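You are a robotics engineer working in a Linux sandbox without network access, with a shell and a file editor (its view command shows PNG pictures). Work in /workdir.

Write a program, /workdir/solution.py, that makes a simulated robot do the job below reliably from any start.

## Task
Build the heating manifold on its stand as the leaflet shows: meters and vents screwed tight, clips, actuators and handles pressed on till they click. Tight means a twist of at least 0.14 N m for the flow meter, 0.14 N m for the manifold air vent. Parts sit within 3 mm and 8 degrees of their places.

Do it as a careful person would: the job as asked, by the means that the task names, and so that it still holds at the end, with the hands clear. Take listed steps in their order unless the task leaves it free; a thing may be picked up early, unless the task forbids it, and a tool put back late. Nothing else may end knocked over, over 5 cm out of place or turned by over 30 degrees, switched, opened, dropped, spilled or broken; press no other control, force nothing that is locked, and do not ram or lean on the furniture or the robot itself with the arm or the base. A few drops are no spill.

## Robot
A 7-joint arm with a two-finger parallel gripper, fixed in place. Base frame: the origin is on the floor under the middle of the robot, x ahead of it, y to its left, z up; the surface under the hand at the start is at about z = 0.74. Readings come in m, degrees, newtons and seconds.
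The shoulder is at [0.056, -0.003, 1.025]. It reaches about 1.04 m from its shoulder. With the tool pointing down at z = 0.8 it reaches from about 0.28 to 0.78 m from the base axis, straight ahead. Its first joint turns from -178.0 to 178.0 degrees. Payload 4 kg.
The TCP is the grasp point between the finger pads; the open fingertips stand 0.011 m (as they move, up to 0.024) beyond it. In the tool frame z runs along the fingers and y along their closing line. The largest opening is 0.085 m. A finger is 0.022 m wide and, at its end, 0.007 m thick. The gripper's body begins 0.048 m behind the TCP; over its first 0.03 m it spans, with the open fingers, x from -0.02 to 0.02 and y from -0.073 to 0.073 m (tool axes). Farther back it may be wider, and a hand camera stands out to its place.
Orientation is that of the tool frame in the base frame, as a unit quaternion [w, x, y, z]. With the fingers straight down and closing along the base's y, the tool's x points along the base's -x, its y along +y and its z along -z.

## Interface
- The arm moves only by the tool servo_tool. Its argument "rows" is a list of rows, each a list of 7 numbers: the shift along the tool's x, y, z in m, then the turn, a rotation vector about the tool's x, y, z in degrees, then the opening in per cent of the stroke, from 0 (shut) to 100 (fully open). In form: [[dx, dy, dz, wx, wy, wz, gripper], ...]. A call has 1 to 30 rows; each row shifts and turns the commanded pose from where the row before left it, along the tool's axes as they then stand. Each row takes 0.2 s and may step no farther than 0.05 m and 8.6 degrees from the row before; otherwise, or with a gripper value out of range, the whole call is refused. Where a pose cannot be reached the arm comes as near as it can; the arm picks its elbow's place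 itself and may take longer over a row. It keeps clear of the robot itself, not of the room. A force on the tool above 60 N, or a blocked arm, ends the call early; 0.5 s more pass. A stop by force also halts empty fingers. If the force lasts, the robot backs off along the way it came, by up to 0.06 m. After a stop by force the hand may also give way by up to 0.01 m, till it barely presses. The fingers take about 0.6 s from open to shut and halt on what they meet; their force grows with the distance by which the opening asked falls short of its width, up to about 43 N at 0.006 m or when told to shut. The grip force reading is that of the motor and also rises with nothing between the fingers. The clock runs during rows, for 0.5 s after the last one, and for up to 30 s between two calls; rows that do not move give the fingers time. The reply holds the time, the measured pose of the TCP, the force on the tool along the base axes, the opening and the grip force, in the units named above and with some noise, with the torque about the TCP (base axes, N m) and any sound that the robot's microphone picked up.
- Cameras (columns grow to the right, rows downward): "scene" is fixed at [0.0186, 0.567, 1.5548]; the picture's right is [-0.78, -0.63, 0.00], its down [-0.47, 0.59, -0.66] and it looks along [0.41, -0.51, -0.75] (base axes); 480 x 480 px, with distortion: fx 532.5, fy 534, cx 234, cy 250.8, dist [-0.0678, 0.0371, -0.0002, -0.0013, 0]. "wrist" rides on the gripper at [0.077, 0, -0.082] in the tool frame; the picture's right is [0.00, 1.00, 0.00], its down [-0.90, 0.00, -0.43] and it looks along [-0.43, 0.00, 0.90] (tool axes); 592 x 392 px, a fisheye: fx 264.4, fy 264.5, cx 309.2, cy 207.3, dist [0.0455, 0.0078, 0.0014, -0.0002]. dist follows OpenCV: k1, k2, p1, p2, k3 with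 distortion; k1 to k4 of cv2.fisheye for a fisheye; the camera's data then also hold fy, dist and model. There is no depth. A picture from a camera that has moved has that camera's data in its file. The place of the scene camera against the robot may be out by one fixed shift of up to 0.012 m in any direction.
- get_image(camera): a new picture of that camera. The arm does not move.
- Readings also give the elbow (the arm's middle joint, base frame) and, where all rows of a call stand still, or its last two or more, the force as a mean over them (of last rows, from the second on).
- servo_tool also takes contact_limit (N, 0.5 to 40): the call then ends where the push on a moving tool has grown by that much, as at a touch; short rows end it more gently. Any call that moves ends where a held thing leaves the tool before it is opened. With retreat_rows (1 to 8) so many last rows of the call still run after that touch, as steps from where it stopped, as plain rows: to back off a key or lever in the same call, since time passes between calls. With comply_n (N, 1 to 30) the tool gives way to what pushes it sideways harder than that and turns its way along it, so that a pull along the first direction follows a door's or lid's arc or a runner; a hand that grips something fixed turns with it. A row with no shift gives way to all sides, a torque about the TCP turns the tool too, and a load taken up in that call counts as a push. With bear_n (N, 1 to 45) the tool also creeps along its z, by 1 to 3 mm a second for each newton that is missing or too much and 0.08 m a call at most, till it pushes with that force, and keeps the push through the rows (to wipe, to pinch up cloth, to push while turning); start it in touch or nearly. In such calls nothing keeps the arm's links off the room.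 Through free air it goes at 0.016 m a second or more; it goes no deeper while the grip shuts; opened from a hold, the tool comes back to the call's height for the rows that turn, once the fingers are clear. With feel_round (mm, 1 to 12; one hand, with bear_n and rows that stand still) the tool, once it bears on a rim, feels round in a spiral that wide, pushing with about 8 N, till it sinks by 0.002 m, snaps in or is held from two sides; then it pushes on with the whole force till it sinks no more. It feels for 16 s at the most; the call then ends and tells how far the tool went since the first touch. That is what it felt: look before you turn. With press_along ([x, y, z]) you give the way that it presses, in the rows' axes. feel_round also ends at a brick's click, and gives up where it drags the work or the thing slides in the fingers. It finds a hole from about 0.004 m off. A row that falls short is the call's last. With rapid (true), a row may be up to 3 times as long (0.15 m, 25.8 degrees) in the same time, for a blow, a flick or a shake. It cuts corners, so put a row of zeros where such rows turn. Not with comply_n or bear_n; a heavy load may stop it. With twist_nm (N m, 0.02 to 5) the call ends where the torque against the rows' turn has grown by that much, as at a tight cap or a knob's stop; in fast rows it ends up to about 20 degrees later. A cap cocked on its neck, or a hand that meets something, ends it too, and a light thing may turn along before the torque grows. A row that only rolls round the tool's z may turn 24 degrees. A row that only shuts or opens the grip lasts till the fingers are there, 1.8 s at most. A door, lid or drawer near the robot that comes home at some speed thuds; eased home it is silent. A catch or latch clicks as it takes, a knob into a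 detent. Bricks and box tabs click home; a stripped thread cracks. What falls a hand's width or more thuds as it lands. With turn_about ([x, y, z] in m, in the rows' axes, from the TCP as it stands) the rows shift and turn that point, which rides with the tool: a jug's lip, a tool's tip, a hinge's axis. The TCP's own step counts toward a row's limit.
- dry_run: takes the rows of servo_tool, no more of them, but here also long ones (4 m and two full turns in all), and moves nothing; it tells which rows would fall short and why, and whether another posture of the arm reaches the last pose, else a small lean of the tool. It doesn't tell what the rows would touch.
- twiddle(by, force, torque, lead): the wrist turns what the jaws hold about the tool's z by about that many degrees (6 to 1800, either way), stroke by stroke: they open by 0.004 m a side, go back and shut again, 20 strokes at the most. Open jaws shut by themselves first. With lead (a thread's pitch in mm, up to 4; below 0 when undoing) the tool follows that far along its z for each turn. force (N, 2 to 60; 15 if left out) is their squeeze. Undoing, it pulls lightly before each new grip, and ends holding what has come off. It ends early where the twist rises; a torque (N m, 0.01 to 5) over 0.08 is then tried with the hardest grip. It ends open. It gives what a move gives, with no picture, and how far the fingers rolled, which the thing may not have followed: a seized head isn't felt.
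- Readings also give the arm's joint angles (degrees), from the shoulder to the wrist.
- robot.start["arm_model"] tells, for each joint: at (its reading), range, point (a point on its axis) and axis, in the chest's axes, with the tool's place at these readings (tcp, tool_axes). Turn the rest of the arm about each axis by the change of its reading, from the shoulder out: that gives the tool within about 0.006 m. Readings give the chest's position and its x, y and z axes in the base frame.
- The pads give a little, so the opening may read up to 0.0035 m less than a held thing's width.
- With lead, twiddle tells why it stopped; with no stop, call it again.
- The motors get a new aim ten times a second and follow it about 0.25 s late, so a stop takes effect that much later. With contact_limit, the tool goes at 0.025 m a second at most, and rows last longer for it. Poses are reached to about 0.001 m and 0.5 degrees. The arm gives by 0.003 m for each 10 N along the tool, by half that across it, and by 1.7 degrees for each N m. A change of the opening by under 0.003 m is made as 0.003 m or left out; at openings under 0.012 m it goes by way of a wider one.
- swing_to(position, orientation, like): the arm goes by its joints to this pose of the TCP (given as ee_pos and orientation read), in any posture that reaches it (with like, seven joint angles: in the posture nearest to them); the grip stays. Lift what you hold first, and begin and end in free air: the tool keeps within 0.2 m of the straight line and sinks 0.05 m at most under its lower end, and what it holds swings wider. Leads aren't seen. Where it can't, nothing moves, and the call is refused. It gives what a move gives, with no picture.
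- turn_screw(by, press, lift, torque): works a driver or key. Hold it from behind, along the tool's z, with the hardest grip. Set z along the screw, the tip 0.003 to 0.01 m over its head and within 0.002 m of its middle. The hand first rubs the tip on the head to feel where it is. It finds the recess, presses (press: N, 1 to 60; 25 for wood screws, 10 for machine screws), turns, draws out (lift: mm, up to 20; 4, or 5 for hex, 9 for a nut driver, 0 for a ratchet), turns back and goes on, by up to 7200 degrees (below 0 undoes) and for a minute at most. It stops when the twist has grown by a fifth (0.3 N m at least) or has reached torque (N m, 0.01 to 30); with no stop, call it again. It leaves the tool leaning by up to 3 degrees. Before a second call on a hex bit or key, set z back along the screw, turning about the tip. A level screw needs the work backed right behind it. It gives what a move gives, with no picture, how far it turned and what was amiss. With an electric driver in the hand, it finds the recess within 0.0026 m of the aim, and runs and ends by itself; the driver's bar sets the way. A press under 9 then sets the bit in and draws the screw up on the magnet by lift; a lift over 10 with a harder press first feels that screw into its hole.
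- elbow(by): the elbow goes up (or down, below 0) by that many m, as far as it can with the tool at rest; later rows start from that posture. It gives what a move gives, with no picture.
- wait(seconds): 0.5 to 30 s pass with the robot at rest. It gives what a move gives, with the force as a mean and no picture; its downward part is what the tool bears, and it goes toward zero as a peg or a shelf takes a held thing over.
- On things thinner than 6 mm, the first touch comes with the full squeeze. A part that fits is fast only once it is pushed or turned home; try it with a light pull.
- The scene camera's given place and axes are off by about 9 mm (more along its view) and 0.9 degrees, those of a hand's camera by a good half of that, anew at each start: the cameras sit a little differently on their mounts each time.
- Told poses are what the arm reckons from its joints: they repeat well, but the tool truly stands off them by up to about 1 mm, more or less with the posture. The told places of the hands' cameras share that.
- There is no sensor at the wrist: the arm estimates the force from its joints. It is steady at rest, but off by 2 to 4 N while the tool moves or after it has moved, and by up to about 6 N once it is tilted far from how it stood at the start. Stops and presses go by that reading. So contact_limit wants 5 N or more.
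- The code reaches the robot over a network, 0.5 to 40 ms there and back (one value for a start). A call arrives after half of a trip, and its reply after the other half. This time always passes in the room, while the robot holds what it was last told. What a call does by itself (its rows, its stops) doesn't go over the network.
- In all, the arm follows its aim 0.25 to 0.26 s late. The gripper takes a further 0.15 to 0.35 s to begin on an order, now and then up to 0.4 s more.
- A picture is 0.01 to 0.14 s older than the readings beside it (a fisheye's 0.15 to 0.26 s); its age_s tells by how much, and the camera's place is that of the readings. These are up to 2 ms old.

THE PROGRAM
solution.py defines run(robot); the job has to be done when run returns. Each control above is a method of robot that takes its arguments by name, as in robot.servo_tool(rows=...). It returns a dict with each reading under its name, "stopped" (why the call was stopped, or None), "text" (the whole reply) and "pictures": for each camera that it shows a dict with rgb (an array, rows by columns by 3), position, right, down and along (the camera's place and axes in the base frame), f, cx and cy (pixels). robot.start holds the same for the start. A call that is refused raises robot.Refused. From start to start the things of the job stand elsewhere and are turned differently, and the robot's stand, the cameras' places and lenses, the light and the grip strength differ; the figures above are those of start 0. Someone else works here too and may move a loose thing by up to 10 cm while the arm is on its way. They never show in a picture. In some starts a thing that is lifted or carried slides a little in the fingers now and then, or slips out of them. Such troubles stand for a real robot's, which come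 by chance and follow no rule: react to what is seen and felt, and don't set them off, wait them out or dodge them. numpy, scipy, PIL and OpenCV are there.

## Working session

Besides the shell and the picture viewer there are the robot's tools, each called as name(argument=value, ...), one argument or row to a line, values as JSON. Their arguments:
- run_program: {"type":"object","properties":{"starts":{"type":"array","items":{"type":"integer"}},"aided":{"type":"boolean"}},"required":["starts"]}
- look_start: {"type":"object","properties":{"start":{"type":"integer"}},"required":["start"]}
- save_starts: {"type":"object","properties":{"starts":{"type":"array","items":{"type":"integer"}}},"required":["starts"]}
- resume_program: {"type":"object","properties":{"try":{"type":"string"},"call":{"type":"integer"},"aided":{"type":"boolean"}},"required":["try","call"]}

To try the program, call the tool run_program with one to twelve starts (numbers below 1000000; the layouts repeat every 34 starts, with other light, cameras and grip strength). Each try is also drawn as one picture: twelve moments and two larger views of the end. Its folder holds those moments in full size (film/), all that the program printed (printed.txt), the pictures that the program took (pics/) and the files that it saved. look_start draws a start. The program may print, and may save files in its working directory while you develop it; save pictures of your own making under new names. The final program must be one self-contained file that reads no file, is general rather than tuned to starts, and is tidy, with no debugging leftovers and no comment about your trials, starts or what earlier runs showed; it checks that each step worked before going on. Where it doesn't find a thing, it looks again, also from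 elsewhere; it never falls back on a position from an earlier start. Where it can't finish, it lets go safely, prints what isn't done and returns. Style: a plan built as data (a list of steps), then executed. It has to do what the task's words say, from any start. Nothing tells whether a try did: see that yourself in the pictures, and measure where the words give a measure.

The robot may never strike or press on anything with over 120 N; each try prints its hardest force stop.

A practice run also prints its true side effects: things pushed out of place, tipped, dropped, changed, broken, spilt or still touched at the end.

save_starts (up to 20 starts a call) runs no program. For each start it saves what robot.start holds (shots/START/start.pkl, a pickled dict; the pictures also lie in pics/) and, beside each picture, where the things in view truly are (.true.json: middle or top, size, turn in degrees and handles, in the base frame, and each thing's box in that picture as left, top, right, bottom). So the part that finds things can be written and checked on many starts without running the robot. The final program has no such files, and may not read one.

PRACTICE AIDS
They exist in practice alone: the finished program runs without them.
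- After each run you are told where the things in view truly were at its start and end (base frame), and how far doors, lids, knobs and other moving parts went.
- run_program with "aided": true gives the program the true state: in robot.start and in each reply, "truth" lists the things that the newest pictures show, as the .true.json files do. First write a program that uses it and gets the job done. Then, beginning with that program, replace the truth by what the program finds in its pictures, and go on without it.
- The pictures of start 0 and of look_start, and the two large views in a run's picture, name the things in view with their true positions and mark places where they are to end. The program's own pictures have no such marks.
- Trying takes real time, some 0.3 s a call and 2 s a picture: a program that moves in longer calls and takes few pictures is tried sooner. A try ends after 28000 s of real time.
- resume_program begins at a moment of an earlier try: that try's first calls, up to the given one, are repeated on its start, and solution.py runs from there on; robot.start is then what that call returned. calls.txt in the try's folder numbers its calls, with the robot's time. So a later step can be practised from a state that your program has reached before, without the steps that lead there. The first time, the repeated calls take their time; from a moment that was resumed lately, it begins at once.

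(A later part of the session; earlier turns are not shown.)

```bash
cd /workdir && ls && wc -l src/* && cat dev/mk.sh
```

```text
dev
pics
py
runs
shots
solution.py
src
src_v1
src_v2
src_v3
src_v4
start0
tmp
   212 src/a_geom.py
   155 src/b_parts.py
   196 src/c_vision.py
   355 src/d_arm.py
   192 src/e_plan.py
   298 src/f_find.py
   248 src/g_scene.py
   276 src/h_hand.py
   222 src/i_job.py
  2154 total
#!/bin/bash
# mk.sh [devfile] | mk.sh RUNPREFIX NDONE
cd /workdir
if [ -n "$2" ]; then cat src/[a-z]_*.py dev/proxy.py > solution.py; echo "RESUME=('$1',$2)" >> solution.py
else cat src/[a-z]_*.py dev/proxy.py ${1:+dev/$1.py} > solution.py; fi
(cd tmp; python3 -c "import sys; sys.path.insert(0,'..'); import solution")
[29 Dec 16:55] Run 031 (12 starts, 2 h): programs run IN MY SANDBOX -> 7 died of OOM (4 GB). Must cut memory (<250MB each). Results: 21 ok; 2 (return bar reversed), 6 (far clip), 7 (red handle lost), 9 (clips unpickable) failed.
[29 Dec] fixed: memory 300MB, bar flip (BAR_ENDS), duplicates, no hub grip (wedges on finger), push replaces drag. Batch 032 = 0,1,2,4,5,6,7,8,9; dev/mon.sh = memory monitor; dev/slips.py, dev/tr.py (truth per pic), dev/sv.py+t3 (offline survey test), dev/ex.py
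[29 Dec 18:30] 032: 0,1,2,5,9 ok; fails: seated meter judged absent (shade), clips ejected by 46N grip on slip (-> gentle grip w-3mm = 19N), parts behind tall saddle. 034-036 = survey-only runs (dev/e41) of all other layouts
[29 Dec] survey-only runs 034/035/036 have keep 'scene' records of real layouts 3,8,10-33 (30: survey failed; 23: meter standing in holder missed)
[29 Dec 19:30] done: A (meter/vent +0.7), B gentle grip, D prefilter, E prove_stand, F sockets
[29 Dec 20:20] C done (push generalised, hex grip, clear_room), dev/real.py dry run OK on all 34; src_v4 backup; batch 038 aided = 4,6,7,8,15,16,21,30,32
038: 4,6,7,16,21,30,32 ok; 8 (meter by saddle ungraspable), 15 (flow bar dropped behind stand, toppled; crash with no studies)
```

```bash
cd /workdir && cat src/a_geom.py src/b_parts.py
```

```text
import contextlib
import functools
import itertools
from dataclasses import dataclass

import cv2
import numpy as np
from scipy.spatial.transform import Rotation

MM = 0.001
X, Y, Z = np.eye(3)
BENCH = 0.74


# ---------------------------------------------------------------- poses

def unit(v):
    v = np.asarray(v, float)
    return v / (np.linalg.norm(v, axis=-1, keepdims=True) + 1e-12)


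def pose(position=(0, 0, 0), axes=np.eye(3)):
    T = np.eye(4)
    T[:3, :3], T[:3, 3] = axes, position
    return T


def shift(x=0.0, y=0.0, z=0.0):
    return pose((x, y, z))


def at(x=0.0, y=0.0, z=0.0):
    """A shift given in mm."""
    return shift(x * MM, y * MM, z * MM)


def turn(axis, degrees):
    return pose(axes=Rotation.from_rotvec(unit(axis) * np.radians(degrees)).as_matrix())


def inverse(T):
    return pose(-T[:3, :3].T @ T[:3, 3], T[:3, :3].T)


def apply(T, points):
    return np.asarray(points) @ T[:3, :3].T + T[:3, 3]


def nudged(T, twist, about):
    """T shifted by twist[:3] and turned by twist[3:] (radians) about a point."""
    R = Rotation.from_rotvec(twist[3:]).as_matrix()
    return pose(about + twist[:3] - R @ about, R) @ T


def angle(a, b):
    return float(np.degrees(np.arccos(np.clip(unit(a) @ unit(b), -1, 1))))


def heading(v):
    return float(np.degrees(np.arctan2(v[1], v[0])))


def wrap(degrees):
    return (degrees + 180) % 360 - 180


def ramp(x, low, high):
    return np.clip((x - low) / (high - low), 0, 1)


# ---------------------------------------------------------------- shapes

# How a material looks against the bench: two chroma values, (R-B)/sum and (R-G)/sum, and the log of its lightness;
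# then the spread of its saturation, of its hue and of its lightness.
MATERIALS = {
    "bench": (0, 0, -0.06, 0.013, 0.005, 0.15),
    "steel": (0.02, 0.011, -0.22, 0.055, 0.009, 0.4),
    "white": (0.005, 0.002, 0.48, 0.02, 0.005, 0.27),
    "paper": (0.02, 0.005, 0.55, 0.025, 0.006, 0.28),
    "grey": (0.001, 0.003, -0.15, 0.018, 0.005, 0.34),
    "shade": (0.008, 0.004, -0.4, 0.018, 0.005, 0.22),
    "black": (0.011, 0.006, -0.85, 0.018, 0.005, 0.4),
    "wood": (0.18, 0.083, -0.04, 0.034, 0.007, 0.28),
    "brass": (0.23, 0.076, -0.3, 0.09, 0.014, 0.42),
    "red": (0.3, 0.285, -0.36, 0.14, 0.012, 0.27),
    "blue": (-0.23, -0.06, -0.28, 0.1, 0.012, 0.25),
    "hole": (0.22, 0.09, -0.85, 0.1, 0.014, 0.5),
    "vague": (np.nan,) * 6,
}
MATERIAL_INDEX = {name: i for i, name in enumerate(MATERIALS)}
MATERIAL_LOOKS = np.array(list(MATERIALS.values()))
VAGUE, FLOOR = MATERIAL_INDEX["vague"], len(MATERIALS)


class Solid:
    """A convex prism or frustum, given in mm: an outline swept from low to high along an axis."""

    def __init__(self, material, outline, low, high, axis="z", taper=1.0):
        outline = np.array(outline, float)
        n, middle = len(outline), outline.mean(0)
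        ends = [np.c_[outline, np.full(n, low)], np.c_[middle + (outline - middle) * taper, np.full(n, high)]]
        self.material = MATERIAL_INDEX[material]
        self.corners = v = np.vstack(ends)[:, {"x": [2, 0, 1], "y": [0, 2, 1], "z": [0, 1, 2]}[axis]] * MM
        i = np.arange(n)
        j = (i + 1) % n
        along = np.eye(3)["xyz".index(axis)]
        normals = unit(np.vstack([np.cross(v[j] - v[i], v[i + n] - v[i]), along, along]))
        anchors = v[np.r_[i, 0, n]]
        self.normals = normals * np.sign(((anchors - v.mean(0)) * normals).sum(1))[:, None]
        self.offsets = (self.normals * anchors).sum(1)
        self.edges = v[np.r_[np.c_[i, j], np.c_[i + n, j + n], np.c_[j, j + n]]]
        self.sides = self.normals[np.r_[np.c_[i, i * 0 + n], np.c_[i, i * 0 + n + 1], np.c_[i, j]]]
        self.centre = v.mean(0)
        self.radius = np.linalg.norm(v - self.centre, axis=1).max()


def box(material, x, y, z):
    """Each extent is (low, high), or one number for a half width about zero."""
    (x0, x1), (y0, y1), (z0, z1) = [(-e, e) if np.isscalar(e) else sorted(e) for e in (x, y, z)]
    return Solid(material, [(x0, y0), (x1, y0), (x1, y1), (x0, y1)], z0, z1)


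def rod(material, diameter, low, high, at=(0, 0), axis="z", sides=24, spin=0, taper=1.0):
    """A cylinder, or with six sides a hexagon whose diameter is across the flats."""
    flat = np.cos(np.pi / sides)
    radius = diameter / 2 / (flat if sides == 6 else (1 + flat) / 2)
    a = np.arange(sides) * 2 * np.pi / sides + np.radians(spin)
    return Solid(material, np.c_[np.cos(a), np.sin(a)] * radius + at, low, high, axis, taper)


class Shape:
    """A union of convex solids."""

    def __init__(self, solids):
        self.solids = solids
        self.corners = np.vstack([s.corners for s in solids])
        self.edges = np.vstack([s.edges for s in solids])
        self.sides = np.vstack([s.sides for s in solids])
        self.sharp = (self.sides[:, 0] * self.sides[:, 1]).sum(1) < 0.9
        self.centre = (self.corners.min(0) + self.corners.max(0)) / 2
        self.radius = np.linalg.norm(self.corners - self.centre, axis=1).max()

    def outside(self, points):
        """How far each point is outside the shape, at least."""
        return np.min([(points @ s.normals.T - s.offsets).max(-1) for s in self.solids], 0)

    @functools.lru_cache(None)
    def skin(self, spacing_mm):
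        """Points all over the surface, the sharp edges among them."""
        spacing, found = spacing_mm * MM, []
        for s in self.solids:
            found += [np.linspace(a, b, int(np.linalg.norm(b - a) / spacing) + 2) for a, b in s.edges]
        for s in self.solids:
            sides = [np.linspace(a, b, int((b - a) / spacing) + 2) for a, b in zip(s.corners.min(0), s.corners.max(0))]
            grid = np.stack(np.meshgrid(*sides), -1).reshape(-1, 3)
            height = grid @ s.normals.T - s.offsets
            near = (height.max(1) < 1e-6) & (height.max(1) > -spacing * 0.7)
            found.append(grid[near] - s.normals[height[near].argmax(1)] * height[near].max(1, keepdims=True))
        points = np.vstack(found)
        points = points[self.outside(points) > -0.5 * MM]
        return points[np.unique(np.floor(points / spacing * 1.4 + 0.01), axis=0, return_index=True)[1]]

    def facets(self):
        """Points spread evenly over the surface, with normals and materials; rare materials have longer normals."""
        rng, found = np.random.default_rng(0), []
        for way in unit(np.array([v for v in itertools.product((-1, 0, 1), repeat=3) if any(v)])):
            origin = self.centre + way * self.radius * 30
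            across = np.linalg.svd(way[None])[2][1:]
            rays = unit(self.centre + rng.uniform(-1, 1, (600, 2)) @ across * self.radius - origin)
            depth, material, normal = self.cast(origin, rays)
            k = np.isfinite(depth) & (material != VAGUE)
            found.append(np.c_[origin + rays[k] * depth[k, None], normal[k], material[k]])
        found = rng.permutation(np.vstack(found))[:6000]
        chosen, far = [], np.full(len(found), np.inf)
        for _ in range(int(150 + 1500 * self.radius)):
            chosen.append(found[far.argmax()])
            far = np.minimum(far, np.linalg.norm((found - chosen[-1])[:, :6] * np.repeat([1, 2 * MM], 3), axis=1))
        chosen = np.array(chosen, np.float32)
        material = chosen[:, 6].astype(int)
        weight = np.float32(np.maximum(np.bincount(material) / len(chosen), 0.06)[material, None] ** -0.5)
        return chosen[:, :3], chosen[:, 3:6] * weight * 4 / weight.sum(), material

    def ridges(self):
        """Points spread along the outer edges: places, directions, the normals on both sides, and sharpness."""
        length = np.linalg.norm(self.edges[:, 1] - self.edges[:, 0], axis=1)
        length *= np.concatenate([np.full(len(s.edges), s.material != VAGUE) for s in self.solids])
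        marks = (np.arange(900) + 0.5) / 900 * length.sum()
        k = np.searchsorted(np.cumsum(length), marks)
        along = self.edges[k, 1] - self.edges[k, 0]
        points = self.edges[k, 1] - along * ((np.cumsum(length)[k] - marks) / length[k])[:, None]
        outer = np.all([self.outside(points + (self.sides[k, i] - 0.3 * self.sides[k, 1 - i]) * 0.5 * MM) > 0 for i in (0, 1)], 0)
        keep = np.nonzero(outer)[0]
        keep = keep[::int(self.sharp[k[keep]].sum() / (120 + 1000 * self.radius)) + 1]
        return np.float32(points[keep]), np.float32(unit(along[keep])), np.float32(self.sides[k[keep]]), self.sharp[k[keep]]

    def cast(self, origin, rays):
        """Distance along each unit ray to the first solid (inf: none), its material and its normal there."""
        depth, material, normal = np.full(len(rays), np.inf), np.zeros(len(rays), int), np.zeros_like(rays)
        for s in self.solids:
            to = s.centre - origin
            k = np.nonzero(to @ to - np.maximum(rays @ to, 0) ** 2 < s.radius ** 2)[0]
            if len(k):
                slope = rays[k] @ s.normals.T + 1e-12
                t = (s.offsets - s.normals @ origin) / slope
                entries = np.where(slope < 0, t, 0)
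                enter = entries.max(1)
                first = (enter < np.where(slope > 0, t, np.inf).min(1)) & (enter < depth[k])
                k = k[first]
                depth[k], material[k], normal[k] = enter[first], s.material, s.normals[entries[first].argmax(1)]
        return depth, material, normal


# ---------------------------------------------------------------- the things of the job (mm, z up when fitted)

SADDLE_X, BAR_Y, BAR_Z = 88, {"red": 45, "blue": -45}, {"red": 122, "blue": 67}
PORTS_X, VENT_X, STEM_X, PORT_Z = (-50, 0, 50), 128, -132, 28


def stand_shape():
    solids = [box("wood", 124.4, 84.4, (0, 10))]
    for x in (-SADDLE_X, SADDLE_X):
        solids.append(box("steel", (x - 14.7, x + 14.7), 79.5, (10, 12)))
        for colour, y in BAR_Y.items():
            seat = BAR_Z[colour] - 16
            solids.append(box("steel", (x - 7.7, x + 7.7), (y - 26, y + 26), (10, seat)))
            solids.append(box(colour, (x - 7.9, x + 7.9), (y - 26.2, y + 26.2), (seat - 18.8, seat - 8.5)))
            solids += [box("vague", (x - 8, x + 8), (y + k * 15.5, y + k * 22), (seat, seat + 24)) for k in (1, -1)]
    return Shape(solids)


def bar_shape(colour):
    solids = [box("steel", (-100, 101), 15.6, 15.6), box(colour, 70, 15.8, (-6.3, 3.7)), box("brass", (101, 145), 14.2, 14.2),
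              rod("brass", 31, -149, -112, axis="x"), rod("brass", 17.8, 0, 23, (STEM_X, 0)),
              box("brass", (STEM_X - 4, STEM_X + 4), 2.7, (23, 33))]
    solids += [rod("brass", 32, x, x + 11, axis="x", sides=6, spin=30) for x in (-159, -111)]
    solids += [box(colour, (x - 1.2, x + 1.2), 19.6, (-18, 18.9)) for x in (-98, -78, 78, 98)]
    solids += [rod("vague", 20, -40, -15, (x, 0), sides=12) for x in PORTS_X]
    for x in PORTS_X + (VENT_X,):
        if colour == "red" or x == VENT_X:
            solids += [rod("brass", 24.3, 0, PORT_Z, (x, 0)), rod("hole", 12.5, 20, PORT_Z + 0.05, (x, 0))]
        else:
            solids += [rod("brass", 31.5, 0, 19.7, (x, 0)), rod("grey", 23.4, 0, PORT_Z, (x, 0))]
    return Shape(solids)


def cradle_shape():
    blocks = [box("wood", (k * 81.3, k * 95), 24.4, (0, 30.5)) for k in (1, -1)]
    lugs = [box("wood", (k * 81.3, k * 95), (j * 18, j * 24.4), (0, 38)) for k in (1, -1) for j in (1, -1)]
    return Shape([box("wood", 99, 24.4, (0, 5.5))] + blocks + lugs)


def holder_shape(holes):
    return Shape([box("wood", holes[-1] + 25.8, 14.1, (0, 16))] + [rod("hole", 13.7, 1, 16.05, (x, 0)) for x in holes])


def leaflet_shape():
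    return Shape([Solid("paper", [(0, 0), (2, 0), (147, 267), (145, 267)], -210, 210, "x")])


def clip_shape():
    bridge = [(-25.5, 28.3), (25.5, 28.3), (25.5, 33), (22.5, 36), (-22.5, 36), (-25.5, 33)]
    legs = [[(k * 25.5, 0), (k * 25.5, 28.3), (k * 21.5, 28.3), (k * 21.5, 5), (k * 24.5, 0)] for k in (1, -1)]
    pad = Solid("black", [(-6, 26), (6, 26), (8, 28.3), (-8, 28.3)], -21.5, 21.5, "x")
    return Shape([pad] + [Solid("black", side, -8, 8, "y") for side in [bridge] + legs])


def handle_shape(colour):
    wings = [[(k * 9, 3), (k * 14, 3), (k * 25, 12), (k * 25, 21), (k * 13, 21), (k * 9, 16)] for k in (1, -1)]
    return Shape([box(colour, 9, 7.6, (0, 16))] + [Solid(colour, wing, -3, 3, "y") for wing in wings])


def meter_shape():
    return Shape([rod("brass", 11.2, 0, 12), rod("brass", 23.8, 12, 24, sides=6), rod("white", 14.4, 24, 62),
                  rod("white", 14.4, 62, 64, taper=0.7), rod("red", 14.6, 40, 45)])


def ring_shape():
    return Shape([rod("red", 24.7, 0, 13.7), rod("vague", 17, -0.05, 13.75)])


def vent_shape():
    return Shape([rod("brass", 11.3, 0, 12), rod("brass", 22, 12, 18), rod("brass", 24.5, 18, 20, taper=1.16),
                  rod("brass", 28.4, 20, 49), rod("brass", 28.4, 49, 51.5, taper=0.82), rod("black", 9, 51.5, 58)])


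def actuator_shape():
    return Shape([rod("grey", 40, 0, 11.5, sides=32), rod("white", 40.1, 11.5, 47, sides=32),
                  rod("white", 40.1, 47, 50, sides=32, taper=0.85), rod("blue", 15, 49, 50.1), rod("vague", 25, -0.05, 1)])


UPRIGHT, LYING, UPSIDE_DOWN = np.eye(4), turn(X, 90), turn(X, 180)


@dataclass(eq=False)
class Kind:
    name: str
    shape: Shape
    colours: tuple = ()                 # the materials by which it catches the eye
    plain: float = 1                    # how plainly it shows in a clear picture
    count: int = 1
    spins: int = 1                      # in how many turns about its z it is the same
    rests: tuple = (UPRIGHT,)           # the ways in which it lies on a level top; it is put down in the first
    grips: tuple = ()                   # closing axis, grip point (mm) and width (mm), the surest first

    @property
    def stands(self):
        return self.rests[0] is UPRIGHT

    def resting(self, rest, place, yaw=0.0):
        """Its pose with its middle over a place on a level top."""
        corners = apply(rest, self.shape.corners)
        return pose(place) @ turn(Z, yaw) @ pose(-np.r_[apply(rest, self.shape.centre)[:2], corners[:, 2].min()]) @ rest


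def across(width, heights, axis=X):
    return tuple((axis, (0, 0, z), width) for z in heights)


BENCH_TOP = Shape([box("bench", 640, (-270, 415), 20)])
STAND = Kind("stand", stand_shape(), ("wood",), 0.5)
LEAFLET = Kind("leaflet", leaflet_shape(), ("paper",), 0.4)
LEAFLET_ROOM = Kind("leaflet", Shape([Solid("vague", [(-6, 0), (220, 0), (165, 275), (143, 275)], -215, 215, "x")]))
CRADLE = Kind("cradle", cradle_shape(), ("wood",), 0.4, 2, 2)
HOLES = (-60, 0, 60), (-30, 30)
HOLDERS = [Kind("holder", holder_shape(holes), ("wood",), 2.4, 1, 2) for holes in HOLES]
BARS = {colour: Kind(name, bar_shape(colour), (colour, "brass"), plain,
                     grips=tuple((Y, (x - 12, 0, 2), 32) for x in (0, -8, 8, -16, 16, -26, 26)))
        for colour, name, plain in (("blue", "return bar", 0.45), ("red", "flow bar", 0.8))}
BAR_ENDS = Shape([solid for solid in BARS["red"].shape.solids if abs(solid.centre[0]) > 0.1])
HANDLES = {colour: Kind(colour + " handle", handle_shape(colour), (colour,), 1.6, 1, 2, (UPRIGHT, LYING, UPSIDE_DOWN),
                        across(50, [16]) + across(15.5, [9], Y)) for colour in BARS}
CLIP = Kind("saddle clip", clip_shape(), ("black",), 1.0, 4, 2, (UPRIGHT, LYING, UPSIDE_DOWN, turn(Y, 90)),
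            across(51, [27, 21]) + across(16, [31, 34.5], Y) + across(10, [31], Z))
METER = Kind("flow meter", meter_shape(), ("brass", "white"), 0.65, 3, 24, (turn(X, 97), turn(X, 84), UPRIGHT),
             across(14.4, [40, 46, 52]) + across(64, [32], Z) + across(26, [18]))
RING = Kind("lock ring", ring_shape(), ("red",), 2.5, 3, 24, (UPRIGHT, LYING), across(25, [7]) + across(14, [7], Z) + across(25, [11.5]))
VENT = Kind("air vent", vent_shape(), ("brass",), 1.1, 2, 24, (LYING, UPRIGHT),
            across(28.4, [36, 42, 30]) + across(58, [29], Z))
ACTUATOR = Kind("actuator", actuator_shape(), ("white",), 1.0, 3, 24, (UPRIGHT, LYING, UPSIDE_DOWN),
                across(40, [30, 37, 23]) + across(50, [25], Z))
SOCKETS = {(part, holder): [at(x, 0, 4) for x in holes] for part, holder, holes in zip((METER, VENT), HOLDERS, HOLES)}
FITTINGS = [HOLDERS[0], CRADLE, HOLDERS[1]]
SMALL_PARTS = [ACTUATOR, VENT, METER, *HANDLES.values(), RING, CLIP]


@dataclass(eq=False)
class Thing:
    kind: Kind
    T: np.ndarray
    sure: float = 1
    seen: float = 1
    loose: bool = True
    tries: int = 0                      # how often it has been tried since it was last pushed elsewhere

    @property
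    def body(self):
        return self.kind.shape, self.T

    @property
    def centre(self):
        return apply(self.T, self.kind.shape.centre)

    @property
    def on_bench(self):
        return self.centre[2] < BENCH + 0.055
```

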